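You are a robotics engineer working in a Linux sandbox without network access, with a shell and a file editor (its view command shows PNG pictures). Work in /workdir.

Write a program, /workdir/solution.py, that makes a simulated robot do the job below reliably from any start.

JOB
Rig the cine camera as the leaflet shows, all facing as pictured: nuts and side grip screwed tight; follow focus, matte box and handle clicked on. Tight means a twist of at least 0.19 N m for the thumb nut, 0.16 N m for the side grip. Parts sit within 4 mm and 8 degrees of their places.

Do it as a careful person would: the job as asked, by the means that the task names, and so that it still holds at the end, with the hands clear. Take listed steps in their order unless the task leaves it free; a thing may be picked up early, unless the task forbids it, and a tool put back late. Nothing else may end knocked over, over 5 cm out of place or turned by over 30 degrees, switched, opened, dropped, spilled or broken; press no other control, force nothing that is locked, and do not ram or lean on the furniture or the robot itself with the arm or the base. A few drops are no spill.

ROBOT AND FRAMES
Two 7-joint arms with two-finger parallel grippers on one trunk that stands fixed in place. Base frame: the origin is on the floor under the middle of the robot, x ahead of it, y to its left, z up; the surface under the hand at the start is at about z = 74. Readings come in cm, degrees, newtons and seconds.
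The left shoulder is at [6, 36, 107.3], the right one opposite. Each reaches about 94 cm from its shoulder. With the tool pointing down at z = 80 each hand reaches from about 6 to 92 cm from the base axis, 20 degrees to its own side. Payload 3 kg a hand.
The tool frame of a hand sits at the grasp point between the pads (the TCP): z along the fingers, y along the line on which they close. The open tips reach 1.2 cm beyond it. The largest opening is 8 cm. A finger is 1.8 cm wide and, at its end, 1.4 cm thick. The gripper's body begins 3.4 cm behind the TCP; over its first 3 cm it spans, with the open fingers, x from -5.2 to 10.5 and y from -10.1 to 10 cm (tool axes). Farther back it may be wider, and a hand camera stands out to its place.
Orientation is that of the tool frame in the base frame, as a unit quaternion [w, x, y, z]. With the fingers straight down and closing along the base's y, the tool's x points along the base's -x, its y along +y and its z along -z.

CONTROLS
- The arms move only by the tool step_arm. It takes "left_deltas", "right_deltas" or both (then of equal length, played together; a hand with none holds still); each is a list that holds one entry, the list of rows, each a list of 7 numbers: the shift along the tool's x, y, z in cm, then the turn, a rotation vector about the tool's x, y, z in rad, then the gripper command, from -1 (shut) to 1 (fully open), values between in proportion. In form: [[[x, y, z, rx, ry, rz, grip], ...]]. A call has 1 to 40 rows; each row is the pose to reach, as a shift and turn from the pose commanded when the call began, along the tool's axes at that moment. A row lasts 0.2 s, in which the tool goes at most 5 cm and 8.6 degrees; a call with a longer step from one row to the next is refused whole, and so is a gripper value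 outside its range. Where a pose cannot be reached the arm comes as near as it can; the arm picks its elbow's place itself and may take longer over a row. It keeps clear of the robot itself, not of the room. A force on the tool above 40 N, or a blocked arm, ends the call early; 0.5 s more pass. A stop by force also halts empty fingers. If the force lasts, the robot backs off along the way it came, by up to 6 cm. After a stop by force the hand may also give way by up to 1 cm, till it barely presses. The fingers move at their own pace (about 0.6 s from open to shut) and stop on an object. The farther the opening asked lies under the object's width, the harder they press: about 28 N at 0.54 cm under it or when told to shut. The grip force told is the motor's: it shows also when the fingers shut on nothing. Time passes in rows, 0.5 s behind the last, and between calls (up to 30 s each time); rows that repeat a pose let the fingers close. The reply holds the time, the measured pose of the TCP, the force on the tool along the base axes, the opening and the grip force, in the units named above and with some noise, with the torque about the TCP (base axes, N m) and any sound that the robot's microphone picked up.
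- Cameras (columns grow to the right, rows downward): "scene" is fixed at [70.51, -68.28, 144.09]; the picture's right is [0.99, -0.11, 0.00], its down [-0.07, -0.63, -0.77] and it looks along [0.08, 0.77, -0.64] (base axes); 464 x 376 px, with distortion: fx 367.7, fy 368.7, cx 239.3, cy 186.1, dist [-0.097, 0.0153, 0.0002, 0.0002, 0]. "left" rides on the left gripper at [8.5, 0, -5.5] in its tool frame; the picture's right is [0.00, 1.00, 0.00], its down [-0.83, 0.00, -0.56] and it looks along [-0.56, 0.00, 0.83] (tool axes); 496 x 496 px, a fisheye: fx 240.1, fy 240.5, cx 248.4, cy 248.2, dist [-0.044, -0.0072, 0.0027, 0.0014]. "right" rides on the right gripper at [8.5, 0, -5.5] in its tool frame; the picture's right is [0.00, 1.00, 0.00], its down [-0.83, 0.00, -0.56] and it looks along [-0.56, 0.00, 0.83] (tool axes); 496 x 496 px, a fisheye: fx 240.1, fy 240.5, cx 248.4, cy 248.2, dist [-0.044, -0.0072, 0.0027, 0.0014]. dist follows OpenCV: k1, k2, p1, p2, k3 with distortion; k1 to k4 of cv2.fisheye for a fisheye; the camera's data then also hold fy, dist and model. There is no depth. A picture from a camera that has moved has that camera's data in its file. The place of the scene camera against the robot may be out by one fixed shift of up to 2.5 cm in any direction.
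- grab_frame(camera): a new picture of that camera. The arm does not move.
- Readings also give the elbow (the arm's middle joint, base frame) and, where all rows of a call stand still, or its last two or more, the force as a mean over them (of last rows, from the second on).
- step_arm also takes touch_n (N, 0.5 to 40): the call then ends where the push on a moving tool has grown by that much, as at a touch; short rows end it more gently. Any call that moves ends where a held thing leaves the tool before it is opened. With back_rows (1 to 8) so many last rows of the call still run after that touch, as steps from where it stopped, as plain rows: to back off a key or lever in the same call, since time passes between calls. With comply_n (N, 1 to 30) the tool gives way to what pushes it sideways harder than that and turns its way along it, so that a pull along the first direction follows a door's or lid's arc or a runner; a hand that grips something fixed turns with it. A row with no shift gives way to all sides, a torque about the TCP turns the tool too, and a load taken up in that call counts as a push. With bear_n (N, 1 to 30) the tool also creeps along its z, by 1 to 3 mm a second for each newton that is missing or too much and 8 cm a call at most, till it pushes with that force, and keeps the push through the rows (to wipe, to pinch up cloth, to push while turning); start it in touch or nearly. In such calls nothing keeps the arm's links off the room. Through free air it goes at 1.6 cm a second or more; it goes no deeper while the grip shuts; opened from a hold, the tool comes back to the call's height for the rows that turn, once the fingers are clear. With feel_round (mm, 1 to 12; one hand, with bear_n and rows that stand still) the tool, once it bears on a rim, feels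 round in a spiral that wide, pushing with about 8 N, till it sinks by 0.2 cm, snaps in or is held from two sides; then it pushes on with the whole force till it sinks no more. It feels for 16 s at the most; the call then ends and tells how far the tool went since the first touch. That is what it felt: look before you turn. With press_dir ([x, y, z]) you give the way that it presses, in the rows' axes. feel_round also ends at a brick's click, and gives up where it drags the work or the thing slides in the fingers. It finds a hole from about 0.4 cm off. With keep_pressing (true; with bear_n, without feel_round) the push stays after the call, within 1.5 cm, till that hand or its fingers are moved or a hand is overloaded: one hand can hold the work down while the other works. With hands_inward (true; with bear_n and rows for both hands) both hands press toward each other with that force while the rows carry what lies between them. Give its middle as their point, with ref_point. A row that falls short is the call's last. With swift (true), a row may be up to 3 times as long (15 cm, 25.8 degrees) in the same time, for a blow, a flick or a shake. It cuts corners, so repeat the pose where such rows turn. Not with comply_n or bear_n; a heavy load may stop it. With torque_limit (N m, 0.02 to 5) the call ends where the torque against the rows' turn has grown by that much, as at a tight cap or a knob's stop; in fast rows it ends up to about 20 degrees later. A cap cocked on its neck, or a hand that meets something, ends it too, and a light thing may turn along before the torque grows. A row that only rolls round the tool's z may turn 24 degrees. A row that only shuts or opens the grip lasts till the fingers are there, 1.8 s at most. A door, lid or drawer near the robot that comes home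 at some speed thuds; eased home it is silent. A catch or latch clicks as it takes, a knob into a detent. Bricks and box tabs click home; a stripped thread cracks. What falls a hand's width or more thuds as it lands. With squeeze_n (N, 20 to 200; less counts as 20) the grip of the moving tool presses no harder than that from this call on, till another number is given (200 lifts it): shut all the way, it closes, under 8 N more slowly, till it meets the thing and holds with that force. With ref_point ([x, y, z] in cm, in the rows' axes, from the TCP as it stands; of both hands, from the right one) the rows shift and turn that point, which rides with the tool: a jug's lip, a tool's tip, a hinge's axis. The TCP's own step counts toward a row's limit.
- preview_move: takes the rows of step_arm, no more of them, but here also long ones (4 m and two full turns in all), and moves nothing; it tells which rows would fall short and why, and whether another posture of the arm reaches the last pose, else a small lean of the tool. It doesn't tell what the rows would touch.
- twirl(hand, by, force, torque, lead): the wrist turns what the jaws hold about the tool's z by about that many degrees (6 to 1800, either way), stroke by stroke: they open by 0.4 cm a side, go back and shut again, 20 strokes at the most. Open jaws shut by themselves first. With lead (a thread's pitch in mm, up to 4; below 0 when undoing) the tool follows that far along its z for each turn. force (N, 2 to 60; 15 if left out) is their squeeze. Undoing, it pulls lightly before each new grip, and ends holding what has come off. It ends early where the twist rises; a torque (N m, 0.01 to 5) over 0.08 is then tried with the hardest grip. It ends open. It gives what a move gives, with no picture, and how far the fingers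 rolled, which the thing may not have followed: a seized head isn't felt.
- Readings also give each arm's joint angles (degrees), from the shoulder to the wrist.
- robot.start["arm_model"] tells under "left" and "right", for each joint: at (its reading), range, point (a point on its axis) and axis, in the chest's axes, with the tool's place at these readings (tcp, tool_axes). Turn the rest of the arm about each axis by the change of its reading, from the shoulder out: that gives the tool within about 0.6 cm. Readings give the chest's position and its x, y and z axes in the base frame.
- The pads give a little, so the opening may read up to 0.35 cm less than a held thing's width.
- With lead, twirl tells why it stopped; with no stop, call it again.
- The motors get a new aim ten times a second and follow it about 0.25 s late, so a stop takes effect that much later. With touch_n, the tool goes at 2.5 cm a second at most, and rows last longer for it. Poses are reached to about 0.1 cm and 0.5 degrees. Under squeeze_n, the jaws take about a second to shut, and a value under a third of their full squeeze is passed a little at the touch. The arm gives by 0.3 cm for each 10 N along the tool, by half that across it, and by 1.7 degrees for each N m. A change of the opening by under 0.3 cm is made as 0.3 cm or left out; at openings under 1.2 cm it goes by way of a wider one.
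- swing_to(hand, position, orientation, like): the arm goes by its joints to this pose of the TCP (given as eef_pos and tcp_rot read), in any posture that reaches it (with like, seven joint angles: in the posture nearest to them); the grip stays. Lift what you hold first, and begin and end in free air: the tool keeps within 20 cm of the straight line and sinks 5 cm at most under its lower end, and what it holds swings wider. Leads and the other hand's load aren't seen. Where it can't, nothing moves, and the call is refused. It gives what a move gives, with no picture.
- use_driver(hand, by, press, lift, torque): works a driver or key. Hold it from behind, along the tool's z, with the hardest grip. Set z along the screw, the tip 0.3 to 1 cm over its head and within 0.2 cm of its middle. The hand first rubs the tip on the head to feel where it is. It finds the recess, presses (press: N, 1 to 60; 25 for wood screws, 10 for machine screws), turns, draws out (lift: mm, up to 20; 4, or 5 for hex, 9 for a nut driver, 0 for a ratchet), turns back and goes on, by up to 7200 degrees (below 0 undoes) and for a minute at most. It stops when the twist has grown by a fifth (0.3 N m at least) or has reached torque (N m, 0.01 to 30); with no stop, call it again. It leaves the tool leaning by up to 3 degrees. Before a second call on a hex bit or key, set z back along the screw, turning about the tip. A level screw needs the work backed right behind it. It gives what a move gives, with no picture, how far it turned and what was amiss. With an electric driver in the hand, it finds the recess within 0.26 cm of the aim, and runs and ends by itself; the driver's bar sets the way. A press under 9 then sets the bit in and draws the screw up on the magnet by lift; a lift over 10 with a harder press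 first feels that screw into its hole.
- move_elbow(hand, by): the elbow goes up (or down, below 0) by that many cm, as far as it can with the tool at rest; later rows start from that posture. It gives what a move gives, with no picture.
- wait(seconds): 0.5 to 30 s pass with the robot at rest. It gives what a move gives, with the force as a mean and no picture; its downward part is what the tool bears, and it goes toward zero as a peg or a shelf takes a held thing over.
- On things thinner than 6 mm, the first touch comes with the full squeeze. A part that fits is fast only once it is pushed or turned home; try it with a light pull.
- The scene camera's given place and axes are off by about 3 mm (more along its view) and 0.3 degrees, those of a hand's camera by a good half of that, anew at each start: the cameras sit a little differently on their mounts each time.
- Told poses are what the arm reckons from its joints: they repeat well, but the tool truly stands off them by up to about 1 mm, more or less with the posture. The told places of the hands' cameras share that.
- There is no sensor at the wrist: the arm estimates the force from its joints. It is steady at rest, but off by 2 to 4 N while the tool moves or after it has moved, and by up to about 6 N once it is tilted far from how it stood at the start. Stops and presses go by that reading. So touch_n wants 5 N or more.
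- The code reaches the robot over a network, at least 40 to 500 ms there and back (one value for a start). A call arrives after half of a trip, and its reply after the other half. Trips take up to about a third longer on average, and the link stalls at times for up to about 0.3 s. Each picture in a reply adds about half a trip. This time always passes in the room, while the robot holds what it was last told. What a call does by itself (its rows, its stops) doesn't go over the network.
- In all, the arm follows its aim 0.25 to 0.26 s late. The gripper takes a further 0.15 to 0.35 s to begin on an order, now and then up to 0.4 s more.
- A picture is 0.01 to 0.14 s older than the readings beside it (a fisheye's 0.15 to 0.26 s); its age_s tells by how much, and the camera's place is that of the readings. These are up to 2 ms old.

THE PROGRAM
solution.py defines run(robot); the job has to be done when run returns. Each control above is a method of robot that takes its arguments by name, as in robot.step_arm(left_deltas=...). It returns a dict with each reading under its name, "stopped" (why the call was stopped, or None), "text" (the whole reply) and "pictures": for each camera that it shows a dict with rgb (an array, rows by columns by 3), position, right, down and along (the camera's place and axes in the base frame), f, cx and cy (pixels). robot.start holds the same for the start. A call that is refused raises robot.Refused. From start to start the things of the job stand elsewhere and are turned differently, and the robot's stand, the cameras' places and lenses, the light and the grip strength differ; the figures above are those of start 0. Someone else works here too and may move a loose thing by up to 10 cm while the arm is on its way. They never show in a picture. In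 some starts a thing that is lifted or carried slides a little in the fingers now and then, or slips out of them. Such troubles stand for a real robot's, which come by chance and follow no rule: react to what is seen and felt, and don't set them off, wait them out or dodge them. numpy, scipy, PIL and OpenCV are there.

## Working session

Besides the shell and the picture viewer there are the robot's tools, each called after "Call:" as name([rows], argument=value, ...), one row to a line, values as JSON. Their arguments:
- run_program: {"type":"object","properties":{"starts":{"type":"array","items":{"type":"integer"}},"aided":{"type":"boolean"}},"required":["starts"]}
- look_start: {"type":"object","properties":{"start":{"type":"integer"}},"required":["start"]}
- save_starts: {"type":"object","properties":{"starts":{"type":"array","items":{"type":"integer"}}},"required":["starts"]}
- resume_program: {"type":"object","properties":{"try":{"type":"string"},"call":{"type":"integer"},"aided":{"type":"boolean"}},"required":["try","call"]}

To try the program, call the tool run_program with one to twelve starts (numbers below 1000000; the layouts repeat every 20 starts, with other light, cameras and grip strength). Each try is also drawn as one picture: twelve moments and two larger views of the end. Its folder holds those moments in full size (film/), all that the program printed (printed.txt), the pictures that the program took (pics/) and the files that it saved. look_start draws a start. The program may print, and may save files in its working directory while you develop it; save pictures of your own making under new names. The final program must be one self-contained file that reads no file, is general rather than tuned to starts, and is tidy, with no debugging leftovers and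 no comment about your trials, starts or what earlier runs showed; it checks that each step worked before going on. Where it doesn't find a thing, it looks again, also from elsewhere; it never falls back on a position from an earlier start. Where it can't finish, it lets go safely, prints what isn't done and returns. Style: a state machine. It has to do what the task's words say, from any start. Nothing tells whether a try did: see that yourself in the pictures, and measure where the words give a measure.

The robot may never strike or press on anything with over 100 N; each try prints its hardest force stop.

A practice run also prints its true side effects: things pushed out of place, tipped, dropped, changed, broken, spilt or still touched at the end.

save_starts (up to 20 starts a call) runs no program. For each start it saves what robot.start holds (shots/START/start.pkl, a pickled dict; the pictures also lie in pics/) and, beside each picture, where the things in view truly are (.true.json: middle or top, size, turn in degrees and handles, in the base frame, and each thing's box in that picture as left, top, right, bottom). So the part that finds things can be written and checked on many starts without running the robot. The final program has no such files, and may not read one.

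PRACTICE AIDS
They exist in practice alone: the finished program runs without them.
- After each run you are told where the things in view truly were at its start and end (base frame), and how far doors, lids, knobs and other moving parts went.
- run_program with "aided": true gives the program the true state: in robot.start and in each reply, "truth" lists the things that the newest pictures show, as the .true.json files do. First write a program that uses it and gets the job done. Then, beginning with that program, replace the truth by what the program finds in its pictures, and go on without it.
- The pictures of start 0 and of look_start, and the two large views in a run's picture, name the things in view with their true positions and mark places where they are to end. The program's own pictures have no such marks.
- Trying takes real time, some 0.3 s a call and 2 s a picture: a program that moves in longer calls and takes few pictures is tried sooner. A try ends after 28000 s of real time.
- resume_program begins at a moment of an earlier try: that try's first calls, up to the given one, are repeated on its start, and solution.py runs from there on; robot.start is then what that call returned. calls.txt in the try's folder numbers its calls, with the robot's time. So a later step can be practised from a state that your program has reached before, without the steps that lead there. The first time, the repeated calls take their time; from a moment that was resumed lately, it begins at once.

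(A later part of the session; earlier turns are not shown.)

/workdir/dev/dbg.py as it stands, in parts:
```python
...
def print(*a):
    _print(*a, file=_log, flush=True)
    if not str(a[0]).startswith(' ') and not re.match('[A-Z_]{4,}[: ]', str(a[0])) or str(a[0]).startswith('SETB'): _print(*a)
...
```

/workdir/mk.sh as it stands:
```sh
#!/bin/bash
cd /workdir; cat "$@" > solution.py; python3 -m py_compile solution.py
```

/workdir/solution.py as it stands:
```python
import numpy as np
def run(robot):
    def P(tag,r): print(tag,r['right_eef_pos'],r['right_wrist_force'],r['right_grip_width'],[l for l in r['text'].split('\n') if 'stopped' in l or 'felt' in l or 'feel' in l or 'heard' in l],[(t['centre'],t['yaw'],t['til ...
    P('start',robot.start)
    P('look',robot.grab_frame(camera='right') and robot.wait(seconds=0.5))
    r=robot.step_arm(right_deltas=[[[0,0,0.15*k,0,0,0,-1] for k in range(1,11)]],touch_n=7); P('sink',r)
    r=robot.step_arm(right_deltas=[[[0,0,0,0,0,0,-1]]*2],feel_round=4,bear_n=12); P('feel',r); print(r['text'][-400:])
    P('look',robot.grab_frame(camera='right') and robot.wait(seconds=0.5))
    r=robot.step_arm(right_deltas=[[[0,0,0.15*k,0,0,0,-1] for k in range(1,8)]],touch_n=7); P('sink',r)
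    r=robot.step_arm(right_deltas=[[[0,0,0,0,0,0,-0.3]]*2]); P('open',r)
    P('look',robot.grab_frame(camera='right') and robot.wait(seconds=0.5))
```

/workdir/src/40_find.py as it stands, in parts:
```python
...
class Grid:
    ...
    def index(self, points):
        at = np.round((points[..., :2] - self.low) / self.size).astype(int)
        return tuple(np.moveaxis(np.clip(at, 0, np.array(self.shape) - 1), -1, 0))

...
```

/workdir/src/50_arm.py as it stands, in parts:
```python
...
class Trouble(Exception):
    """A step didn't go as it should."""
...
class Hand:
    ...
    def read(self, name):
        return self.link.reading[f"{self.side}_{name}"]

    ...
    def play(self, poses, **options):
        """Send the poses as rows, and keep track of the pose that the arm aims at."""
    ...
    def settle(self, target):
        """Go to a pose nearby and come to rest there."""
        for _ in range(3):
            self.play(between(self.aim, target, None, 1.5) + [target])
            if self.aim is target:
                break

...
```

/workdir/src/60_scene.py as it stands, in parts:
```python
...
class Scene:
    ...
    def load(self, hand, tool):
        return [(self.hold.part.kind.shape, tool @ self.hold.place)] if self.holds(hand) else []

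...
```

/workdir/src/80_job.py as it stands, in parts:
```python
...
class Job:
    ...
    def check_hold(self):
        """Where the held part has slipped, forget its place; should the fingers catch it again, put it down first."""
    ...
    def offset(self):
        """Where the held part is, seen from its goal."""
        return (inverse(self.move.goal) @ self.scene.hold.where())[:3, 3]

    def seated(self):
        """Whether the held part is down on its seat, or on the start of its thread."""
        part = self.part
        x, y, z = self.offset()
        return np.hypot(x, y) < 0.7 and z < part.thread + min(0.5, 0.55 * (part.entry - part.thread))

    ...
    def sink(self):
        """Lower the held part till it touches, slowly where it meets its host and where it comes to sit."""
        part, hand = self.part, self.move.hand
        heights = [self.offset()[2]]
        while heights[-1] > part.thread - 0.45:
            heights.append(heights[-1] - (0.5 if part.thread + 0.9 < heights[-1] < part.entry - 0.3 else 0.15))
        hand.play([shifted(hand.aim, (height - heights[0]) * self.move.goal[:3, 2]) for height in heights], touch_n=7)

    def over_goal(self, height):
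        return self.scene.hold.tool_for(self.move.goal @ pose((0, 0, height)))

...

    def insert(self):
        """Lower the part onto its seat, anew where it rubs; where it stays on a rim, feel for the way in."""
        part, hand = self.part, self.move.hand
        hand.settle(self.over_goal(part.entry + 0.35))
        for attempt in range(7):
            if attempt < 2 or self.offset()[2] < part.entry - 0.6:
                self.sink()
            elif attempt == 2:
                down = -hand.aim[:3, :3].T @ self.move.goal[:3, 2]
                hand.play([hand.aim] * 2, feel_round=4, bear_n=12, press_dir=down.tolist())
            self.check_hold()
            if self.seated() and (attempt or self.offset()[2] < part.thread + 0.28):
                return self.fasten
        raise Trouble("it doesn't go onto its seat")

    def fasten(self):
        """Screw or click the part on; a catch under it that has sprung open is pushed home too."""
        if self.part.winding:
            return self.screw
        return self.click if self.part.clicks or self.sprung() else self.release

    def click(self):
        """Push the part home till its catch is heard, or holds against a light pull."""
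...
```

```bash
cd /workdir && python3 - <<'EOF'
p='src/80_job.py'; s=open(p).read()
old=s[s.index('    def insert(self):'):s.index('    def fasten(self):')]
new='''    def insert(self):
        """Lower the part onto its seat, anew where it rubs; where it gets no farther, feel for the way in."""
        part, hand = self.part, self.move.hand
        hand.settle(self.over_goal(part.entry + 0.35))
        stalls = 0
        for attempt in range(9):
            before = self.offset()[2]
            if stalls:
                down = -hand.aim[:3, :3].T @ self.move.goal[:3, 2]
                hand.play([hand.aim] * 2, feel_round=4, bear_n=12, press_dir=down.tolist())
            else:
                self.sink()
            self.check_hold()
            x, y, height = self.offset()
            if self.seated() and (attempt or height < part.thread + 0.28):
                return self.fasten
            stalls = stalls + 1 if height > before - 0.2 else 0
            if stalls > 1 or np.hypot(x, y) > 0.7:
                break
        raise Trouble("it doesn't go onto its seat")

'''
s=s.replace(old,new); open(p,'w').write(s)
EOF
cat src/30_view.py src/35_fit.py | head -290
```

```text
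# ---------------------------------------------------------------- pictures

# Each paint against the bare table, in log units: lightness of top and side faces,
# the spread of lightness, red minus green, blue minus green.
TONES = np.array([[-0.95, -1.25, 0.30, -0.03, 0.07], [-0.58, -0.76, 0.22, -0.04, 0.07],
                  [-0.22, -0.35, 0.18, -0.05, 0.09], [0.15, -0.20, 0.22, -0.05, 0.06],
                  [-0.02, -0.30, 0.35, -0.03, 0.06], [-0.72, -1.15, 0.35, 1.00, -0.07],
                  [-0.45, -0.75, 0.30, -0.36, 0.55], [-0.45, -0.85, 0.30, 0.55, -0.57],
                  [-0.37, -0.85, 0.30, -0.85, 0.02], [-0.90, -0.90, 0.80, 0.00, 0.05],
                  [-0.60, -0.84, 0.20, 0.24, -0.15], [-0.85, -0.85, 0.50, 0.00, 0.00],
                  [-0.70, -0.70, 0.60, 0.00, 0.00], [0.10, 0.10, 0.25, -0.06, 0.10]])

GLARE = 249


def lightest(colours):
    return colours[colours.mean(1) >= np.percentile(colours.mean(1), 65)]


def mismatch(tones, paint, upward=0.5):
    """How unlike a paint the given tones are, in standard deviations squared."""
    top, side, spread, red, blue = np.moveaxis(TONES[np.minimum(paint, FINGER)], -1, 0)
    hue = np.stack([red, blue], -1)
    vivid = np.linalg.norm(hue, axis=-1)
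    off = tones[..., 1:] - hue
    paler = (off * unit(hue)).sum(-1)
    error = ((tones[..., 0] - side - upward * (top - side)) / spread) ** 2 \
        + (paler / (0.03 + 0.25 * vivid)) ** 2 + ((off ** 2).sum(-1) - paler ** 2) / (0.05 + 0.08 * vivid) ** 2
    return np.where(np.isin(paint, (HOLE, GLASS, SCREEN, GROUND)), 1.0, error)


class View:
    """One picture with its camera.  `place` has the columns right, down, along."""

    def __init__(self, picture):
        self.place = pose(picture["position"], Rotation.from_matrix(
            np.array([picture["right"], picture["down"], picture["along"]], float).T).as_matrix())
        self.focal = np.array([picture["f"], picture.get("fy", picture["f"])])
        self.middle = np.array([picture["cx"], picture["cy"]]) - 0.5
        self.dist = np.asarray(picture["dist"], float)
        self.rgb = np.asarray(picture["rgb"], np.float32)
        self.white = np.full(3, 170, np.float32)
        self.bodies = []

    def moved(self, by):
        """The same picture, with its camera and all that it hides carried by a pose."""
        view = copy.copy(self)
        view.place = by @ self.place
        view.bodies = [(shape, by @ place) for shape, place in self.bodies]
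        return view

    def bend(self, angle):
        a2, k = angle * angle, self.dist
        return 1 + a2 * (k[0] + a2 * (k[1] + a2 * (k[2] + a2 * k[3])))

    def project(self, points):
        c = (points - self.place[:3, 3]) @ self.place[:3, :3]
        off = np.hypot(c[..., 0], c[..., 1]) + 1e-9
        angle = np.arctan2(off, c[..., 2])
        return c[..., :2] * (angle * self.bend(np.minimum(angle, 1.3)) / off)[..., None] * self.focal + self.middle

    def rays(self, pixels):
        flat = (pixels - self.middle) / self.focal
        off = np.hypot(flat[..., 0], flat[..., 1]) + 1e-9
        angle = off
        for _ in range(6):
            angle = off / self.bend(np.minimum(angle, 1.3))
        c = np.concatenate([flat * (np.sin(angle) / off)[..., None], np.cos(angle)[..., None]], -1)
        return c @ self.place[:3, :3].T

    def shows(self, pixels, margin=0):
        return np.linalg.norm(pixels - self.middle, axis=-1) < 238 - margin

    def sees(self, point):
        """Whether the point lies in the picture, and not behind a hand."""
        eye = self.place[:3, 3]
        return self.shows(self.project(point), 12) and cast(self.bodies, eye, unit([point - eye]))[1][0] < 0

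    def balance(self, others, ground=None):
        """Take the table's colour as white: what its bare part shows or, with no map yet, the commonest light one.

        Where the table is overexposed its hue comes from the shadier places, and fills the clipped channels.
        """
        eye = self.place[:3, 3]
        pixels = np.indices((80, 66)).reshape(2, -1).T * 6.0 + 10
        pixels = pixels[self.shows(pixels, 20) & (self.rays(pixels)[:, 2] < -0.35)]
        pixels = pixels[cast(self.bodies + others, eye, self.rays(pixels))[1] < 0]
        if len(pixels) < 50:
            return
        rays = self.rays(pixels)
        logs = np.log(self.sample(cv2.blur(self.rgb, (3, 3)), pixels[None])[0] + 8)
        white = np.median(lightest(logs), 0)
        if ground:
            bare = logs[ground.room[ground.grid.index(eye + rays * (TABLE - eye[2]) / rays[:, 2:])] > 1]
            logs, white = (bare, np.median(bare, 0)) if len(bare) > 50 else (logs, white)
        self.white = np.float32(np.exp(white) - 8)
        whole = logs[logs.max(1) < np.log(GLARE + 8)]
        if self.white.max() > GLARE and len(whole) > 10:
            hue = np.median(lightest(whole) - lightest(whole).mean(1, keepdims=True), 0)
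            self.white = np.float32(np.exp(hue + (white - hue).max()) - 8)
            self.rgb = np.where(self.rgb > GLARE, (self.rgb / self.white).max(2, keepdims=True) * self.white, self.rgb)

    def sample(self, image, pixels):
        grid = pixels.reshape(-1, pixels.shape[-2], 2).astype(np.float32)
        out = cv2.remap(image, grid[..., 0], grid[..., 1], cv2.INTER_LINEAR, borderMode=cv2.BORDER_REPLICATE)
        return out.reshape(pixels.shape[:-1] + image.shape[2:])

    def tones(self, rgb):
        logs = np.log(rgb / self.white + 0.08)
        return np.stack([logs.mean(-1), logs[..., 0] - logs[..., 1], logs[..., 2] - logs[..., 1]], -1)


class Outline:
    """The edge points of a body that a view shows, and the paint on either side of each."""

    def __init__(self, view, shape, place, others, most=400):
        eye = view.place[:3, 3]
        sight = shape.points - apply(inverse(place), eye)
        facing = np.einsum("nkj,nj->nk", shape.faces, sight) < 0
        rim = facing[:, 0] != facing[:, 1]
        across = np.linalg.norm(np.cross(unit(sight), shape.tangents), axis=1)
        index = np.flatnonzero((rim | (shape.sharp & facing[:, 0])) & (across > 0.2))
        index = index[view.shows(view.project(apply(place, shape.points[index])), 4)]
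        if len(index) > 3 * most:
            index = index[np.linspace(0, len(index) - 1, 3 * most).astype(int)]
        points = apply(place, shape.points[index])
        pixels = view.project(points)
        along = unit(view.project(points + 0.01 * shape.tangents[index] @ place[:3, :3].T) - pixels)
        normals = along[:, ::-1] * [1, -1]
        rays = view.rays(np.concatenate([pixels, pixels - 1.3 * normals, pixels + 1.3 * normals]))
        depth, body, part, normal, paint = (
            a.reshape(3, len(index), *a.shape[1:]) for a in cast([(shape, place)] + others, eye, rays))
        own = (body == 0) & (part == shape.owner[index])
        distance = np.linalg.norm(points - eye, axis=1)
        depth = np.minimum(depth, 1e3)
        bent = (normal[1] * normal[2]).sum(1) < 0.8
        stepped = (np.abs(depth[1] - depth[2]) > 0.6) & ((body[1] != body[2]) | (part[1] != part[2]))
        keep = (depth[0] > distance - 0.06) & (own[1] | own[2]) & ((paint[1] != paint[2]) | bent | stepped) \
            & ~((body[1:] > 0) & (depth[1:] < distance - 0.3)).any(0)
        keep = np.flatnonzero(keep)
        if len(keep) > most:
            keep = keep[np.linspace(0, len(keep) - 1, most).astype(int)]
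        self.index, self.points = index[keep], shape.points[index[keep]]
        self.pixels, self.normals = pixels[keep], normals[keep]
        self.paints = np.where(paint[1:, keep] < 0, GROUND, paint[1:, keep]).T


# ---------------------------------------------------------------- fitting a model to pictures

SURE, CLEAR, LIKELY, FAINT = 0.5, 0.42, 0.3, 0.22


class Edges:
    """How much each outline point looks like its edge, at offsets along its normal in the picture."""
    STEP = 0.5

    def __init__(self, shape, place, views, others, reach):
        self.offsets = np.arange(-reach, reach + 0.01, self.STEP)
        wider = np.arange(-reach - 2.5, reach + 2.51, self.STEP)
        rows = [np.zeros((0, len(self.offsets)))] * 2 + [np.zeros((0, 6)), np.zeros(0, bool), np.zeros(0, int)]
        for view in views:
            outline = Outline(view, shape, place, others + view.bodies)
            if len(outline.index) < 5:
                continue
            along = outline.normals[:, None, ::-1] * [-1, 1]
            pixels = outline.pixels[:, None] + wider[:, None] * outline.normals[:, None]
            profile = sum(view.sample(view.rgb, pixels + k * along) for k in (-1.5, -0.5, 0.5, 1.5)) / 4
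            root = np.sqrt(profile / view.white + 0.03)
            rise = root[:, 7:-3] + root[:, 6:-4] - root[:, 4:-6] - root[:, 3:-7]
            tones = view.tones(profile)
            unlike = mismatch(tones[:, :-8, :], outline.paints[:, :1])[:, 1:-1] \
                + mismatch(tones[:, 8:], outline.paints[:, 1:])[:, 1:-1]
            points = apply(place, outline.points)
            slope = np.stack([((view.project(points + 1e-3 * axis) - outline.pixels) * outline.normals).sum(1)
                              for axis in np.eye(3)], 1) * 1e3
            found = [np.linalg.norm(rise, axis=2), 1 / (1 + (unlike / 14) ** 2),
                     np.c_[slope, np.cross(points - place[:3, 3], slope)],
                     outline.paints[:, 0] != outline.paints[:, 1], shape.owner[outline.index]]
            rows = [np.concatenate(pair) for pair in zip(rows, found)]
        self.strength, self.likeness, self.jacobian, self.contrast, self.owner = rows
        s = self.strength
        crest = np.zeros_like(s, bool)
        crest[:, 1:-1] = (s[:, 1:-1] >= s[:, :-2]) & (s[:, 1:-1] > s[:, 2:])
        self.peaks = crest * np.clip((s - 0.03) / 0.13, 0, 1) * (0.2 + 0.8 * self.likeness)
        before, after = np.roll(s, 1, 1), np.roll(s, -1, 1)
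        self.exact = self.offsets + self.STEP * np.clip(
            0.5 * (before - after) / np.minimum(before - 2 * s + after, -1e-9), -1, 1)

    def __len__(self):
        return len(self.strength)

    def telling(self):
        """How much each point says: most on small solids, where paints meet and in rare directions."""
        shifts = unit(self.jacobian[:, :3])
        rarity = (shifts @ np.linalg.inv(shifts.T @ shifts + 0.02 * len(self) * np.eye(3)) * shifts).sum(1)
        return (0.3 + self.contrast) * rarity / np.sqrt(np.bincount(self.owner)[self.owner] + 20)

    def comb(self, spread, tries=1200):
        """The twist that brings most points onto edges, by a shrinking random search."""
        random = np.random.default_rng(0)
        some = np.linspace(0, len(self) - 1, min(len(self), 400)).astype(int)
        peaks, best = self.peaks[some], np.zeros((1, 6))
        for share in (1.0, 0.45, 0.2, 0.08):
            blur = (0.6 + share * self.offsets[-1] / 8) / self.STEP
            gain = peaks.copy()
            for k in range(1, int(2.5 * blur) + 1):
                fade = np.exp(-0.5 * (k / blur) ** 2)
                gain[:, k:] = np.maximum(gain[:, k:], fade * peaks[:, :-k])
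                gain[:, :-k] = np.maximum(gain[:, :-k], fade * peaks[:, k:])
            gain[:, [0, -1]] = 0
            twists = best[np.arange(tries) % len(best)] + share * random.normal(size=(tries, 6)) * spread
            twists[:len(best)] = best
            at = np.round((self.jacobian[some] @ twists.T - self.offsets[0]) / self.STEP).astype(int)
            score = np.take_along_axis(gain, np.clip(at, 0, len(self.offsets) - 1), 1).mean(0)
            best = twists[np.argsort(0.002 * ((twists / spread) ** 2).sum(1) - score)[:16]]
        return best[0]

    def nearest(self, twist, blur):
        """For each point the offset of the edge that it would follow, and how far that is trusted."""
        miss = self.exact - (self.jacobian @ twist)[:, None]
        weight = self.peaks / (1 + (miss / blur) ** 2) ** 2
        rows, pick = np.arange(len(self)), weight.argmax(1)
        return self.exact[rows, pick], weight[rows, pick]


class Fit:
    """A shape's pose, fitted to the edges in some views.

    `spread` holds the standard deviations of the first guess along and about the axes of the
    views' frame (cm, degrees).  `score` is the share of the outline that lies on fitting edges.
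    """

    def __init__(self, shape, guess, views, spread, others=()):
        spread = np.r_[spread[:3], np.radians(spread[3:])]
        self.shape, self.place = shape, guess
        self.score = self.agreement = self.merit = 0.0
        nearest = min(np.linalg.norm(view.place[:3, 3] - apply(guess, shape.centre)) for view in views)
        doubt = 240 / nearest * (spread[:3].max() + 0.5 * shape.radius * spread[3:].max())
        for share in (1.0, 0.4, 0, 0) if doubt > 3 else (1.0, 0):
            edges = Edges(shape, self.place, views, list(others), min(36, round(3 + 2 * share * doubt)))
            if len(edges) < 15:
                return
            twist = edges.comb(share * spread) if share else np.zeros(6)
            sofar = twist_between(guess, self.place)
            for blur in (1.5, 1.2, 1.0, 0.8):
                offset, weight = edges.nearest(twist, blur)
                trust = edges.jacobian.T * weight * 0.5
                information = trust @ edges.jacobian + np.diag(spread ** -2)
                twist = np.linalg.solve(information, trust @ offset - sofar / spread ** 2)
            self.place = nudged(self.place, twist)
        weight = edges.nearest(twist, 1.5)[1]
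        self.score = np.average(weight, weights=edges.telling())

    def judge(self, views, others):
        """Set `merit`: the score, lessened where the faces have other colours."""
        self.agreement = agreement(self.shape, self.place, views, others)
        self.merit = self.score * self.agreement
        return self


def agreement(shape, place, views, others):
    """How well the pictures show the body's paints where its faces would be, from 0 to 1."""
    likeness, area = np.zeros(WOOD + 1), np.zeros(WOOD + 1)
    for view in views:
        corners = view.project(apply(place, shape.corners))
        low, high = np.maximum(corners.min(0), 0), np.minimum(corners.max(0), 496)
        pixels = Grid(low, high, max(1.0, np.sqrt(abs(np.prod(high - low)) / 1500))).cells.reshape(-1, 2)
        pixels = pixels[view.shows(pixels, 2)]
        _, body, _, normal, paint = cast([(shape, place)] + list(others) + view.bodies,
                                         view.place[:3, 3], view.rays(pixels))
        own = (body == 0) & (paint <= WOOD) & (paint != HOLE)
        if own.any():
            tones = view.tones(view.sample(view.rgb, pixels[own][None])[0])
            np.add.at(likeness, paint[own], 1 / (1 + (mismatch(tones, paint[own], normal[own, 2].clip(0, 1)) / 7) ** 2))
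            np.add.at(area, paint[own], 1)
    seen = area >= 4
    if not seen.any():
        return 0.0
    return np.exp(np.average(np.log(likeness[seen] / area[seen] + 0.03), weights=area[seen] ** 0.3))
```

```bash
cd /workdir && ./mk.sh src/*.py && python3 dev/unused.py; awk 'length>120' solution.py | wc -l; grep -n -i -E "truth|open\(|pickle|DBG|start [0-9]" solution.py; python3 -m pyflakes solution.py 2>/dev/null; wc -l solution.py; cp solution.py dev/final_v2.py
```

```text
attrs never read set()
methods never used set()
names never read {'PAD', 'STEP', 'MOUNT', 'CELL', '_', 'TRIES'}
imports []
levels {'points'}
tally {'levels'}
weights {'others'}
0
2315 solution.py
```

Call:
run_program(starts=[50,51,52,53,54,55,56,57,58,59])

```text
start 50: the program ran to its end; ended at 1005 s after 500 calls; force stops 0; side effects: none; picture: runs/043_start50/film.png
truly, at the start (base frame, cm): rod base middle [72.9, 8.8, 80.5], turned 94.0 degrees; cine camera middle [79.8, 36.0, 77.9], turned -85.0 degrees; orange filter frame middle [63.6, 42.8, 79.6], turned -85.0 degrees; teal filter frame middle [63.3, 47.3, 79.6], turned -85.0 degrees; brick battery middle [68.7, 30.9, 78.0], turned -85.0 degrees; top plate middle [66.7, -28.3, 76.1], turned -89.0 degrees; cage post middle [72.2, -11.1, 78.0], turned -89.0 degrees; cage post middle [72.3, -16.1, 78.0], turned -89.0 degrees; camera microphone middle [77.9, -17.6, 76.4], turned -89.0 degrees; field monitor middle [80.6, -26.9, 78.0], turned -89.0 degrees; follow focus middle [65.2, 36.4, 77.0], turned -85.0 degrees; matte box middle [76.7, 48.2, 79.7], turned -85.0 degrees; thumb nut middle [62.2, -11.3, 75.1], turned 91.0 degrees; thumb nut middle [62.3, -16.8, 75.1], turned 91.0 degrees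; side grip middle [67.3, -13.7, 78.8], turned 91.0 degrees; top handle middle [83.3, -12.9, 77.4], turned -89.0 degrees
truly, at the end (base frame, cm): rod base middle [61.6, 9.6, 80.5], turned -80.0 degrees; cine camera middle [63.3, 10.3, 81.5], turned -81.0 degrees; orange filter frame middle [61.6, 20.5, 83.8], turned -80.0 degrees; teal filter frame middle [61.9, 18.8, 83.8], turned -81.0 degrees; brick battery middle [65.2, -0.4, 81.6], turned -81.0 degrees; top plate middle [63.9, 7.4, 86.1], turned -80.0 degrees; cage post middle [60.0, 4.6, 81.6], turned -79.0 degrees; cage post middle [68.3, 6.0, 81.6], turned -50.0 degrees; camera microphone middle [67.4, 10.6, 88.0], turned -80.0 degrees; field monitor middle [64.3, 5.3, 94.6], turned -79.0 degrees; follow focus middle [61.1, 14.5, 78.6], turned -80.0 degrees; matte box middle [61.6, 20.5, 81.3], turned -80.0 degrees; thumb nut middle [60.1, 4.6, 86.7], turned 73.0 degrees; thumb nut middle [68.3, 6.0, 86.7], turned 103.0 degrees; side grip middle [57.8, -2.0, 79.4], turned 101.0 degrees; top handle middle [63.7, 8.2, 89.0], turned -80.0 degrees
The camera is rigged.

start 51: the program ran to its end; ended at 1172 s after 587 calls; force stops 0; side effects: none; picture: runs/043_start51/film.png
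truly, at the start (base frame, cm): rod base middle [56.9, -2.7, 80.5], turned 154.0 degrees; cine camera middle [65.5, 20.9, 77.9], turned -91.0 degrees; orange filter frame middle [50.2, 29.4, 79.6], turned -91.0 degrees; teal filter frame middle [50.3, 33.9, 79.6], turned -91.0 degrees; brick battery middle [54.0, 17.0, 78.0], turned -91.0 degrees; top plate middle [50.0, -48.6, 75.8], turned 123.0 degrees; cage post middle [56.5, -27.0, 78.0], turned -90.0 degrees; cage post middle [56.5, -32.0, 78.0], turned -90.0 degrees; camera microphone middle [62.0, -33.6, 76.4], turned -90.0 degrees; field monitor middle [64.5, -43.0, 78.0], turned -90.0 degrees; follow focus middle [51.0, 22.9, 77.0], turned -91.0 degrees; matte box middle [63.8, 33.5, 79.7], turned -91.0 degrees; thumb nut middle [46.5, -27.0, 75.1], turned 90.0 degrees; thumb nut middle [46.5, -32.5, 75.1], turned 90.0 degrees; side grip middle [51.5, -29.5, 78.8], turned 90.0 degrees; top handle middle [67.5, -29.0, 77.4], turned -90.0 degrees
truly, at the end (base frame, cm): rod base middle [52.4, -6.1, 80.5], turned -90.0 degrees; cine camera middle [54.3, -5.7, 81.5], turned -90.0 degrees; orange filter frame middle [54.3, 4.7, 83.8], turned -90.0 degrees; teal filter frame middle [54.3, 3.0, 83.8], turned -90.0 degrees; brick battery middle [54.3, -16.5, 81.6], turned -91.0 degrees; top plate middle [54.3, -8.6, 86.1], turned -90.0 degrees; cage post middle [50.0, -10.7, 81.6], turned -90.0 degrees; cage post middle [58.4, -10.7, 81.6], turned -67.0 degrees; camera microphone middle [58.3, -6.0, 88.0], turned -90.0 degrees; field monitor middle [54.3, -10.8, 94.6], turned -91.0 degrees; follow focus middle [52.7, -1.1, 78.6], turned -90.0 degrees; matte box middle [54.3, 4.7, 81.3], turned -90.0 degrees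; thumb nut middle [58.4, -10.7, 86.7], turned 99.0 degrees; thumb nut middle [50.0, -10.7, 86.7], turned 57.0 degrees; side grip middle [46.7, -16.8, 79.4], turned 90.0 degrees; top handle middle [54.3, -7.8, 89.0], turned -90.0 degrees
field monitor: it slipped out of the fingers
The camera is rigged.

start 52: the program ran to its end; ended at 1165 s after 510 calls; force stops 0; side effects: none; picture: runs/043_start52/film.png
truly, at the start (base frame, cm): rod base middle [66.1, -6.2, 80.5], turned 8.0 degrees; cine camera middle [74.1, 21.0, 77.9], turned -89.0 degrees; orange filter frame middle [58.4, 28.9, 79.6], turned -89.0 degrees; teal filter frame middle [58.4, 33.4, 79.6], turned -89.0 degrees; brick battery middle [62.7, 16.7, 78.0], turned -89.0 degrees; top plate middle [60.3, -49.1, 75.7], turned -71.0 degrees; cage post middle [66.5, -27.0, 78.0], turned -90.0 degrees; cage post middle [66.5, -32.0, 78.0], turned -90.0 degrees; camera microphone middle [72.0, -33.6, 76.4], turned -90.0 degrees; field monitor middle [74.5, -43.0, 78.0], turned -90.0 degrees; follow focus middle [59.5, 22.4, 77.0], turned -89.0 degrees; matte box middle [67.5, 43.9, 76.6], turned -80.0 degrees; thumb nut middle [56.5, -27.0, 75.1], turned 90.0 degrees; thumb nut middle [56.5, -32.5, 75.1], turned 90.0 degrees; side grip middle [61.5, -29.5, 78.8], turned 90.0 degrees; top handle middle [77.5, -29.0, 77.4], turned -90.0 degrees
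truly, at the end (base frame, cm): rod base middle [58.8, -3.2, 80.5], turned -90.0 degrees; cine camera middle [60.7, -2.8, 81.5], turned -90.0 degrees; orange filter frame middle [60.6, 7.7, 83.8], turned -90.0 degrees; teal filter frame middle [60.6, 5.8, 83.8], turned -90.0 degrees; brick battery middle [60.7, -13.7, 81.6], turned -90.0 degrees; top plate middle [60.7, -5.8, 86.1], turned -90.0 degrees; cage post middle [56.5, -7.9, 81.6], turned -90.0 degrees; cage post middle [64.8, -7.9, 81.6], turned -67.0 degrees; camera microphone middle [64.6, -3.2, 88.0], turned -90.0 degrees; field monitor middle [60.6, -7.9, 94.6], turned -90.0 degrees; follow focus middle [59.1, 1.7, 78.6], turned -90.0 degrees; matte box middle [60.7, 7.5, 81.3], turned -90.0 degrees; thumb nut middle [64.9, -7.9, 86.7], turned 150.0 degrees; thumb nut middle [56.5, -7.9, 86.7], turned 62.0 degrees; side grip middle [53.2, -14.0, 79.4], turned 90.0 degrees; top handle middle [60.6, -4.9, 89.0], turned -90.0 degrees
The camera is rigged.

start 53: the program ran to its end; ended at 1081 s after 560 calls; force stops 0; side effects: none; picture: runs/043_start53/film.png
truly, at the start (base frame, cm): rod base middle [56.8, -4.3, 80.5], turned 42.0 degrees; cine camera middle [70.5, 21.3, 77.9], turned -90.0 degrees; orange filter frame middle [55.0, 29.5, 79.6], turned -90.0 degrees; teal filter frame middle [55.0, 34.0, 79.6], turned -90.0 degrees; brick battery middle [59.0, 17.2, 78.0], turned -90.0 degrees; top plate middle [54.7, -48.4, 75.8], turned -123.0 degrees; cage post middle [61.5, -27.0, 78.0], turned -90.0 degrees; cage post middle [61.5, -32.0, 78.0], turned -90.0 degrees; camera microphone middle [67.0, -33.6, 76.4], turned -90.0 degrees; field monitor middle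 [69.5, -43.0, 78.0], turned -90.0 degrees; follow focus middle [55.9, 23.0, 77.0], turned -90.0 degrees; matte box middle [72.9, 33.2, 79.7], turned -78.0 degrees; thumb nut middle [51.5, -27.0, 75.1], turned 90.0 degrees; thumb nut middle [51.5, -32.5, 75.1], turned 90.0 degrees; side grip middle [56.5, -29.5, 78.8], turned 90.0 degrees; top handle middle [72.5, -29.0, 77.4], turned -90.0 degrees
truly, at the end (base frame, cm): rod base middle [53.8, -4.7, 80.5], turned -90.0 degrees; cine camera middle [55.6, -4.3, 81.5], turned -90.0 degrees; orange filter frame middle [55.7, 6.1, 83.8], turned -90.0 degrees; teal filter frame middle [55.7, 4.3, 83.8], turned -90.0 degrees; brick battery middle [55.6, -15.2, 81.6], turned -90.0 degrees; top plate middle [55.6, -7.3, 86.1], turned -90.0 degrees; cage post middle [59.8, -9.4, 81.6], turned -66.0 degrees; cage post middle [51.4, -9.3, 81.6], turned -90.0 degrees; camera microphone middle [59.6, -4.7, 88.0], turned -90.0 degrees; field monitor middle [55.6, -9.4, 94.6], turned -90.0 degrees; follow focus middle [54.1, 0.3, 78.6], turned -90.0 degrees; matte box middle [55.7, 6.1, 81.3], turned -90.0 degrees; thumb nut middle [59.8, -9.4, 86.7], turned 87.0 degrees; thumb nut middle [51.4, -9.3, 86.7], turned 59.0 degrees; side grip middle [48.1, -15.4, 79.4], turned 90.0 degrees; top handle middle [55.7, -6.4, 89.0], turned -90.0 degrees
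follow focus: it slipped out of the fingers
The camera is rigged.

start 54: the program ran to its end; ended at 1024 s after 499 calls; force stops 0; side effects: none; picture: runs/043_start54/film.png
truly, at the start (base frame, cm): rod base middle [55.6, -4.5, 80.5], turned 82.0 degrees; cine camera middle [65.5, 21.3, 77.9], turned -90.0 degrees; orange filter frame middle [50.0, 29.5, 79.6], turned -90.0 degrees; teal filter frame middle [50.0, 34.0, 79.6], turned -90.0 degrees; brick battery middle [54.0, 17.2, 78.0], turned -90.0 degrees; top plate middle [50.5, -46.3, 76.0], turned -73.0 degrees; cage post middle [56.5, -27.0, 78.0], turned -90.0 degrees; cage post middle [56.5, -32.0, 78.0], turned -90.0 degrees; camera microphone middle [62.0, -33.6, 76.4], turned -90.0 degrees; field monitor middle [64.5, -43.0, 78.0], turned -90.0 degrees; follow focus middle [50.9, 23.0, 77.0], turned -90.0 degrees; matte box middle [63.0, 33.2, 79.7], turned 83.0 degrees; thumb nut middle [46.5, -27.0, 75.1], turned 90.0 degrees; thumb nut middle [46.5, -32.5, 75.1], turned 90.0 degrees; side grip middle [51.5, -29.5, 78.8], turned 90.0 degrees; top handle middle [67.5, -29.0, 77.4], turned -90.0 degrees
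truly, at the end (base frame, cm): rod base middle [52.4, -6.0, 80.5], turned -91.0 degrees; cine camera middle [54.2, -5.6, 81.5], turned -90.0 degrees; orange filter frame middle [54.3, 4.8, 83.8], turned -90.0 degrees; teal filter frame middle [54.3, 3.1, 83.8], turned -90.0 degrees; brick battery middle [54.1, -16.4, 81.6], turned -91.0 degrees; top plate middle [54.2, -8.6, 86.1], turned -91.0 degrees; cage post middle [50.0, -10.6, 81.6], turned -90.0 degrees; cage post middle [58.4, -10.7, 81.6], turned -62.0 degrees; camera microphone middle [58.3, -6.0, 88.0], turned -91.0 degrees; field monitor middle [54.2, -10.7, 94.6], turned -89.0 degrees; follow focus middle [52.8, -1.0, 78.6], turned -90.0 degrees; matte box middle [54.4, 4.7, 81.3], turned -91.0 degrees; thumb nut middle [58.4, -10.7, 86.7], turned 151.0 degrees; thumb nut middle [50.0, -10.6, 86.7], turned 61.0 degrees; side grip middle [46.7, -16.7, 79.4], turned 90.0 degrees; top handle middle [54.2, -7.7, 89.0], turned -90.0 degrees
The camera is rigged.

start 55: the program ran to its end; ended at 1154 s after 522 calls; force stops 0; side effects: none; picture: runs/043_start55/film.png
truly, at the start (base frame, cm): rod base middle [75.0, 2.0, 80.5], turned -19.0 degrees; cine camera middle [75.4, 28.0, 77.9], turned 158.0 degrees; orange filter frame middle [58.8, 34.2, 79.6], turned -94.0 degrees; teal filter frame middle [59.1, 38.7, 79.6], turned -94.0 degrees; brick battery middle [61.8, 21.7, 78.0], turned -94.0 degrees; top plate middle [60.7, -35.0, 76.1], turned 88.0 degrees; cage post middle [66.6, -19.1, 78.0], turned -87.0 degrees; cage post middle [66.8, -24.1, 78.0], turned -87.0 degrees; camera microphone middle [72.4, -25.4, 76.4], turned -87.0 degrees; field monitor middle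 [75.3, -34.7, 78.0], turned -87.0 degrees; follow focus middle [59.2, 27.7, 77.0], turned -94.0 degrees; matte box middle [72.6, 37.5, 79.7], turned -94.0 degrees; thumb nut middle [56.6, -19.5, 75.1], turned 93.0 degrees; thumb nut middle [56.9, -25.0, 75.1], turned 93.0 degrees; side grip middle [61.7, -21.8, 78.8], turned 93.0 degrees; top handle middle [77.7, -20.7, 77.4], turned -87.0 degrees
truly, at the end (base frame, cm): rod base middle [58.6, 1.6, 80.5], turned -91.0 degrees; cine camera middle [60.5, 2.0, 81.5], turned -91.0 degrees; orange filter frame middle [60.6, 12.4, 83.8], turned -91.0 degrees; teal filter frame middle [60.6, 10.6, 83.8], turned -91.0 degrees; brick battery middle [60.3, -8.9, 81.6], turned -91.0 degrees; top plate middle [60.4, -1.0, 86.1], turned -91.0 degrees; cage post middle [64.6, -3.1, 81.6], turned -60.0 degrees; cage post middle [56.2, -3.0, 81.6], turned -88.0 degrees; camera microphone middle [64.5, 1.6, 88.0], turned -91.0 degrees; field monitor middle [60.4, -3.1, 94.6], turned -91.0 degrees; follow focus middle [59.0, 6.6, 78.6], turned -91.0 degrees; matte box middle [60.6, 12.3, 81.3], turned -91.0 degrees; thumb nut middle [56.2, -3.0, 86.7], turned 87.0 degrees; thumb nut middle [64.6, -3.1, 86.7], turned 87.0 degrees; side grip middle [52.8, -9.1, 79.4], turned 94.0 degrees; top handle middle [60.4, -0.1, 89.0], turned -91.0 degrees
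The camera is rigged.

start 56: the program ran to its end; ended at 1097 s after 516 calls; force stops 0; side effects: none; picture: runs/043_start56/film.png
truly, at the start (base frame, cm): rod base middle [65.9, 7.1, 80.5], turned -93.0 degrees; cine camera middle [65.5, 31.3, 77.9], turned -90.0 degrees; orange filter frame middle [50.0, 39.5, 79.6], turned -90.0 degrees; teal filter frame middle [50.0, 44.0, 79.6], turned -90.0 degrees; brick battery middle [54.0, 27.2, 78.0], turned -90.0 degrees; top plate middle [54.7, -33.6, 76.1], turned -138.0 degrees; cage post middle [58.1, -16.2, 78.0], turned -88.0 degrees; cage post middle [58.2, -21.2, 78.0], turned -88.0 degrees; camera microphone middle [63.8, -22.6, 76.4], turned -88.0 degrees; field monitor middle [66.6, -31.9, 78.0], turned -88.0 degrees; follow focus middle [50.9, 33.0, 77.0], turned -90.0 degrees; matte box middle [63.5, 43.8, 79.7], turned -90.0 degrees; thumb nut middle [48.1, -16.5, 75.1], turned 92.0 degrees; thumb nut middle [48.3, -22.0, 75.1], turned 92.0 degrees; side grip middle [53.1, -18.8, 78.8], turned 92.0 degrees; top handle middle [69.1, -17.8, 77.4], turned -88.0 degrees
truly, at the end (base frame, cm): rod base middle [52.4, 4.4, 80.5], turned -91.0 degrees; cine camera middle [54.2, 4.8, 81.5], turned -91.0 degrees; orange filter frame middle [54.3, 15.2, 83.8], turned -91.0 degrees; teal filter frame middle [54.3, 13.4, 83.8], turned -91.0 degrees; brick battery middle [54.0, -6.1, 81.6], turned -92.0 degrees; top plate middle [54.1, 1.7, 86.1], turned -91.0 degrees; cage post middle [58.3, -0.4, 81.6], turned -61.0 degrees; cage post middle [49.9, -0.2, 81.6], turned -89.0 degrees; camera microphone middle [58.1, 4.3, 88.0], turned -91.0 degrees; field monitor middle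 [54.0, -0.4, 94.6], turned -90.0 degrees; follow focus middle [52.7, 9.3, 78.6], turned -91.0 degrees; matte box middle [54.4, 15.1, 81.3], turned -91.0 degrees; thumb nut middle [58.3, -0.4, 86.7], turned 113.0 degrees; thumb nut middle [49.9, -0.2, 86.7], turned 53.0 degrees; side grip middle [46.5, -6.3, 79.4], turned 92.0 degrees; top handle middle [54.1, 2.6, 89.0], turned -90.0 degrees
The camera is rigged.

start 57: the program ran to its end; ended at 1046 s after 502 calls; force stops 0; side effects: none; picture: runs/043_start57/film.png
truly, at the start (base frame, cm): rod base middle [58.9, 10.0, 80.5], turned -56.0 degrees; cine camera middle [65.5, 36.3, 77.9], turned -90.0 degrees; orange filter frame middle [50.0, 44.5, 79.6], turned -90.0 degrees; teal filter frame middle [50.0, 49.0, 79.6], turned -90.0 degrees; brick battery middle [54.0, 32.2, 78.0], turned -90.0 degrees; top plate middle [51.9, -32.1, 75.9], turned 113.0 degrees; cage post middle [57.5, -11.1, 78.0], turned -89.0 degrees; cage post middle [57.6, -16.1, 78.0], turned -89.0 degrees; camera microphone middle [63.1, -17.5, 76.4], turned -89.0 degrees; field monitor middle [65.9, -26.8, 78.0], turned -89.0 degrees; follow focus middle [50.9, 38.0, 77.0], turned -90.0 degrees; matte box middle [63.5, 48.8, 79.7], turned -90.0 degrees; thumb nut middle [47.5, -11.3, 75.1], turned 91.0 degrees; thumb nut middle [47.6, -16.8, 75.1], turned 91.0 degrees; side grip middle [52.5, -13.7, 78.8], turned 91.0 degrees; top handle middle [68.5, -12.8, 77.4], turned -89.0 degrees
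truly, at the end (base frame, cm): rod base middle [51.8, 9.3, 80.5], turned -90.0 degrees; cine camera middle [53.6, 9.7, 81.5], turned -90.0 degrees; orange filter frame middle [53.7, 20.1, 83.8], turned -90.0 degrees; teal filter frame middle [53.7, 18.3, 83.8], turned -90.0 degrees; brick battery middle [53.5, -1.2, 81.6], turned -89.0 degrees; top plate middle [53.7, 6.7, 86.1], turned -90.0 degrees; cage post middle [57.8, 4.6, 81.6], turned -62.0 degrees; cage post middle [49.4, 4.7, 81.6], turned -89.0 degrees; camera microphone middle [57.6, 9.3, 88.0], turned -90.0 degrees; field monitor middle [53.6, 4.6, 94.6], turned -89.0 degrees; follow focus middle [52.1, 14.2, 78.6], turned -90.0 degrees; matte box middle [53.7, 20.0, 81.3], turned -90.0 degrees; thumb nut middle [49.4, 4.7, 86.7], turned -36.0 degrees; thumb nut middle [57.8, 4.6, 86.7], turned 83.0 degrees; side grip middle [46.0, -1.4, 79.4], turned 91.0 degrees; top handle middle [53.6, 7.6, 89.0], turned -90.0 degrees
The camera is rigged.

start 58: the program ran to its end; ended at 1232 s after 567 calls; force stops 0; side effects: none; picture: runs/043_start58/film.png
truly, at the start (base frame, cm): rod base middle [81.5, 11.0, 80.5], turned 105.0 degrees; cine camera middle [75.6, 37.3, 77.9], turned -170.0 degrees; orange filter frame middle [60.0, 44.5, 79.6], turned -90.0 degrees; teal filter frame middle [60.0, 49.0, 79.6], turned -90.0 degrees; brick battery middle [64.0, 32.2, 78.0], turned -90.0 degrees; top plate middle [61.9, -27.3, 76.1], turned 101.0 degrees; cage post middle [67.3, -11.2, 78.0], turned -90.0 degrees; cage post middle [67.3, -16.2, 78.0], turned -90.0 degrees; camera microphone middle [72.8, -17.8, 76.4], turned -90.0 degrees; field monitor middle [75.4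, -27.2, 78.0], turned -90.0 degrees; follow focus middle [59.1, 40.2, 76.0], turned -10.0 degrees; matte box middle [73.5, 48.8, 79.7], turned -90.0 degrees; thumb nut middle [57.3, -11.3, 75.1], turned 90.0 degrees; thumb nut middle [57.3, -16.8, 75.1], turned 90.0 degrees; side grip middle [62.3, -13.7, 78.8], turned 90.0 degrees; top handle middle [78.3, -13.2, 77.4], turned -90.0 degrees
truly, at the end (base frame, cm): rod base middle [56.8, 9.8, 80.5], turned -80.0 degrees; cine camera middle [58.5, 10.6, 81.5], turned -80.0 degrees; orange filter frame middle [56.7, 20.9, 83.8], turned -80.0 degrees; teal filter frame middle [57.0, 19.1, 83.8], turned -80.0 degrees; brick battery middle [60.4, -0.1, 81.6], turned -80.0 degrees; top plate middle [59.0, 7.6, 86.1], turned -80.0 degrees; cage post middle [63.5, 6.3, 81.6], turned -52.0 degrees; cage post middle [55.2, 4.8, 81.6], turned -80.0 degrees; camera microphone middle [62.5, 10.8, 88.0], turned -80.0 degrees; field monitor middle [59.3, 5.5, 94.6], turned -80.0 degrees; follow focus middle [56.2, 14.7, 78.6], turned -80.0 degrees; matte box middle [56.7, 20.7, 81.3], turned -80.0 degrees; thumb nut middle [55.3, 4.8, 86.7], turned 72.0 degrees; thumb nut middle [63.5, 6.3, 86.7], turned 158.0 degrees; side grip middle [53.1, -1.7, 79.4], turned 100.0 degrees; top handle middle [58.8, 8.4, 89.0], turned -80.0 degrees
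thumb nut: the fingers didn't close on it
The camera is rigged.

start 59: the program ran to its end; ended at 1051 s after 514 calls; force stops 0; side effects: none; picture: runs/043_start59/film.png
truly, at the start (base frame, cm): rod base middle [68.1, 0.5, 80.5], turned 98.0 degrees; cine camera middle [65.5, 26.3, 77.9], turned -90.0 degrees; orange filter frame middle [50.0, 34.5, 79.6], turned -90.0 degrees; teal filter frame middle [50.0, 39.0, 79.6], turned -90.0 degrees; brick battery middle [54.0, 22.2, 78.0], turned -90.0 degrees; top plate middle [51.1, -40.5, 76.1], turned -21.0 degrees; cage post middle [54.7, -21.0, 78.0], turned -84.0 degrees; cage post middle [55.2, -26.0, 78.0], turned -84.0 degrees; camera microphone middle [60.9, -27.1, 76.4], turned -84.0 degrees; field monitor middle [64.3, -36.2, 78.0], turned -84.0 degrees; follow focus middle [50.9, 28.0, 77.0], turned -90.0 degrees; matte box middle [63.5, 38.8, 79.7], turned -90.0 degrees; thumb nut middle [44.8, -22.0, 75.1], turned 96.0 degrees; thumb nut middle [45.3, -27.5, 75.1], turned 96.0 degrees; side grip middle [50.0, -24.0, 78.8], turned 96.0 degrees; top handle middle [65.9, -22.0, 77.4], turned -84.0 degrees
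truly, at the end (base frame, cm): rod base middle [52.4, 0.2, 80.5], turned -90.0 degrees; cine camera middle [54.3, 0.6, 81.5], turned -90.0 degrees; orange filter frame middle [54.3, 11.0, 83.8], turned -90.0 degrees; teal filter frame middle [54.3, 9.3, 83.8], turned -90.0 degrees; brick battery middle [54.2, -10.2, 81.6], turned -91.0 degrees; top plate middle [54.3, -2.4, 86.1], turned -90.0 degrees; cage post middle [58.5, -4.5, 81.6], turned -55.0 degrees; cage post middle [50.0, -4.4, 81.6], turned -84.0 degrees; camera microphone middle [58.4, 0.2, 88.0], turned -90.0 degrees; field monitor middle [54.3, -4.5, 94.6], turned -90.0 degrees; follow focus middle [52.8, 5.2, 78.6], turned -90.0 degrees; matte box middle [54.3, 11.0, 81.3], turned -90.0 degrees; thumb nut middle [50.1, -4.4, 86.7], turned 100.0 degrees; thumb nut middle [58.5, -4.5, 86.7], turned 99.0 degrees; side grip middle [46.7, -10.5, 79.4], turned 96.0 degrees; top handle middle [54.3, -1.6, 89.0], turned -90.0 degrees
The camera is rigged.
```

View /workdir/runs/043_start58/film.png

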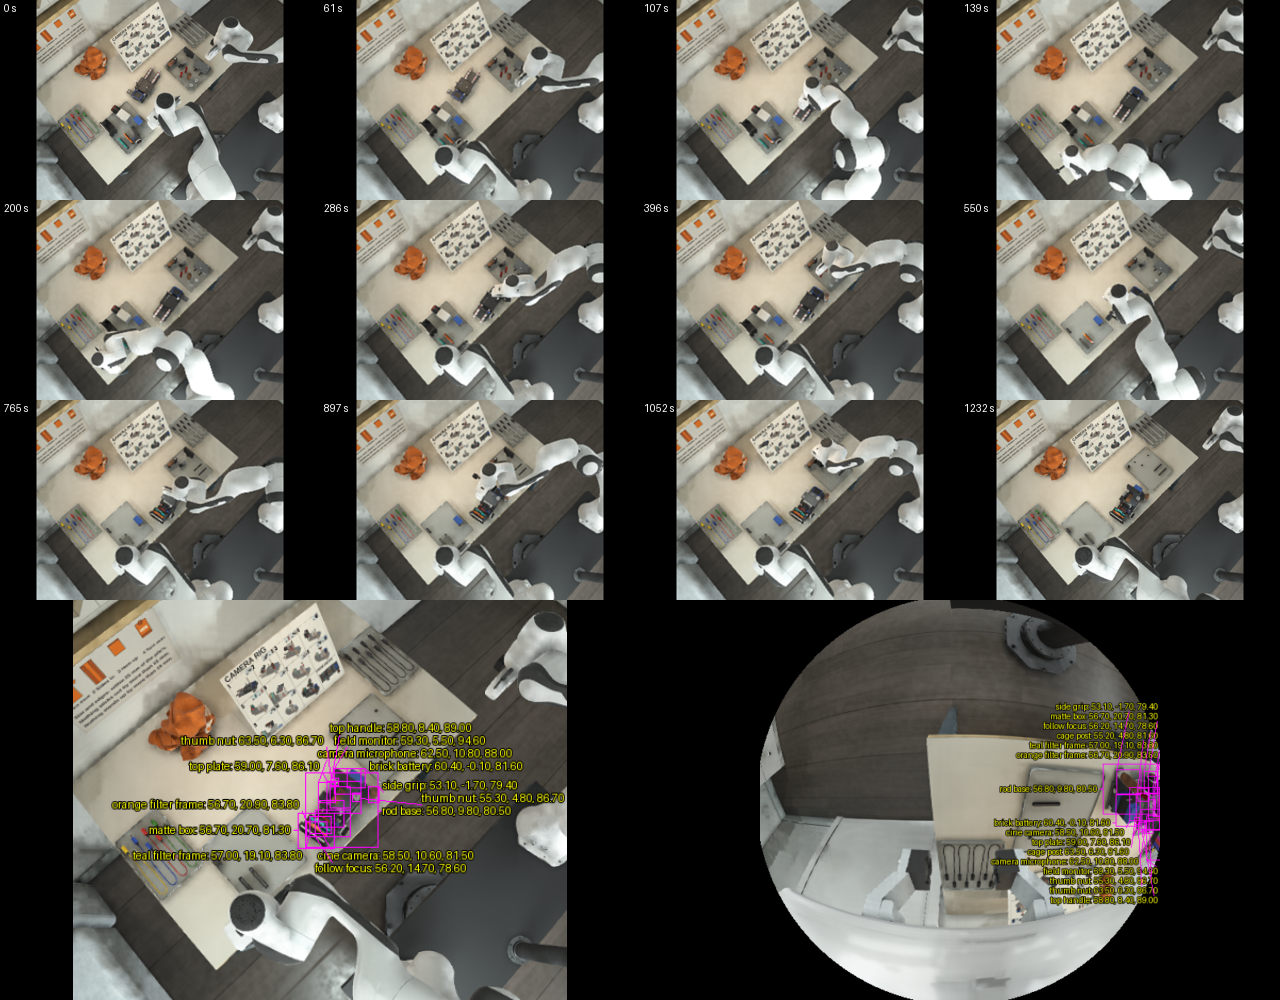

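```bash
cd /workdir; ls runs/043_start58 runs/043_start58/film; ls runs/043_start58/pics | wc -l; du -sh runs; df -h /workdir | tail -1
```

```text
runs/043_start58:
calls.txt
film
film.png
pics
printed.txt
solution.py

runs/043_start58/film:
00_0s.png
01_61s.png
02_107s.png
03_139s.png
04_200s.png
05_286s.png
06_396s.png
07_550s.png
08_765s.png
09_897s.png
10_1052s.png
11_1232s.png
198
8.2G	runs
/dev/vda        252G   11G   72G  13% /
```

```bash
cd /workdir && ls runs/043_start58/pics | head -20; cat runs/043_start58/pics/003_*.json | head -c 700; echo; python3 - <<'EOF'
import json
for s in (200,201,210):
    print([ (t['name'],t.get('centre'),t.get('size'),t.get('yaw')) for t in json.load(open(f'/workdir/shots/{s}/pics/000_scene.true.json'))['things']][-2:])
EOF
cat dev/tile.py | head -20
```

```text
000_left.json
000_left.png
000_right.json
000_right.png
000_scene.json
000_scene.png
004_left.json
004_left.png
006_left.json
006_left.png
009_left.json
009_left.png
011_left.json
011_left.png
015_right.json
015_right.png
018_right.json
018_right.png
020_right.json
020_right.png

[('side grip', [66.7, -15.9, 78.8], [3.1, 3.1, 8.8], 87.0), ('top handle', [82.7, -16.2, 77.4], [9.1, 2.2, 6.0], -93.0)]
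[('side grip', [52.5, -31.5, 78.8], [3.1, 3.1, 8.8], 88.0), ('top handle', [68.5, -31.5, 77.4], [9.1, 2.2, 6.0], -92.0)]
[('side grip', [67.3, -13.7, 78.8], [3.1, 3.1, 8.8], 91.0), ('top handle', [83.3, -12.9, 77.4], [9.1, 2.2, 6.0], -89.0)]
import sys,cv2,numpy as np
def tile(ims,cols,out,scale=1,labels=None):
    ims=[cv2.resize(i,None,fx=scale,fy=scale,interpolation=cv2.INTER_CUBIC if scale>1 else cv2.INTER_AREA) if scale!=1 else i.copy() for i in ims]
    h=max(i.shape[0] for i in ims); w=max(i.shape[1] for i in ims)
    rows=(len(ims)+cols-1)//cols; o=np.zeros((rows*h,cols*w,3),np.uint8)
    for k,i in enumerate(ims):
        if labels: cv2.putText(i,str(labels[k]),(3,14),0,0.5,(0,255,255),1)
        o[k//cols*h:k//cols*h+i.shape[0],k%cols*w:k%cols*w+i.shape[1]]=i
    cv2.imwrite(out,o)
if __name__=='__main__':
    out,cols,scale=sys.argv[1],int(sys.argv[2]),float(sys.argv[3])
    tile([cv2.imread(f) for f in sys.argv[4:]],cols,out,scale,[f.split('/')[-1][:-4] for f in sys.argv[4:]])cat: 'runs/043_start58/pics/003_*.json': No such file or directory
```

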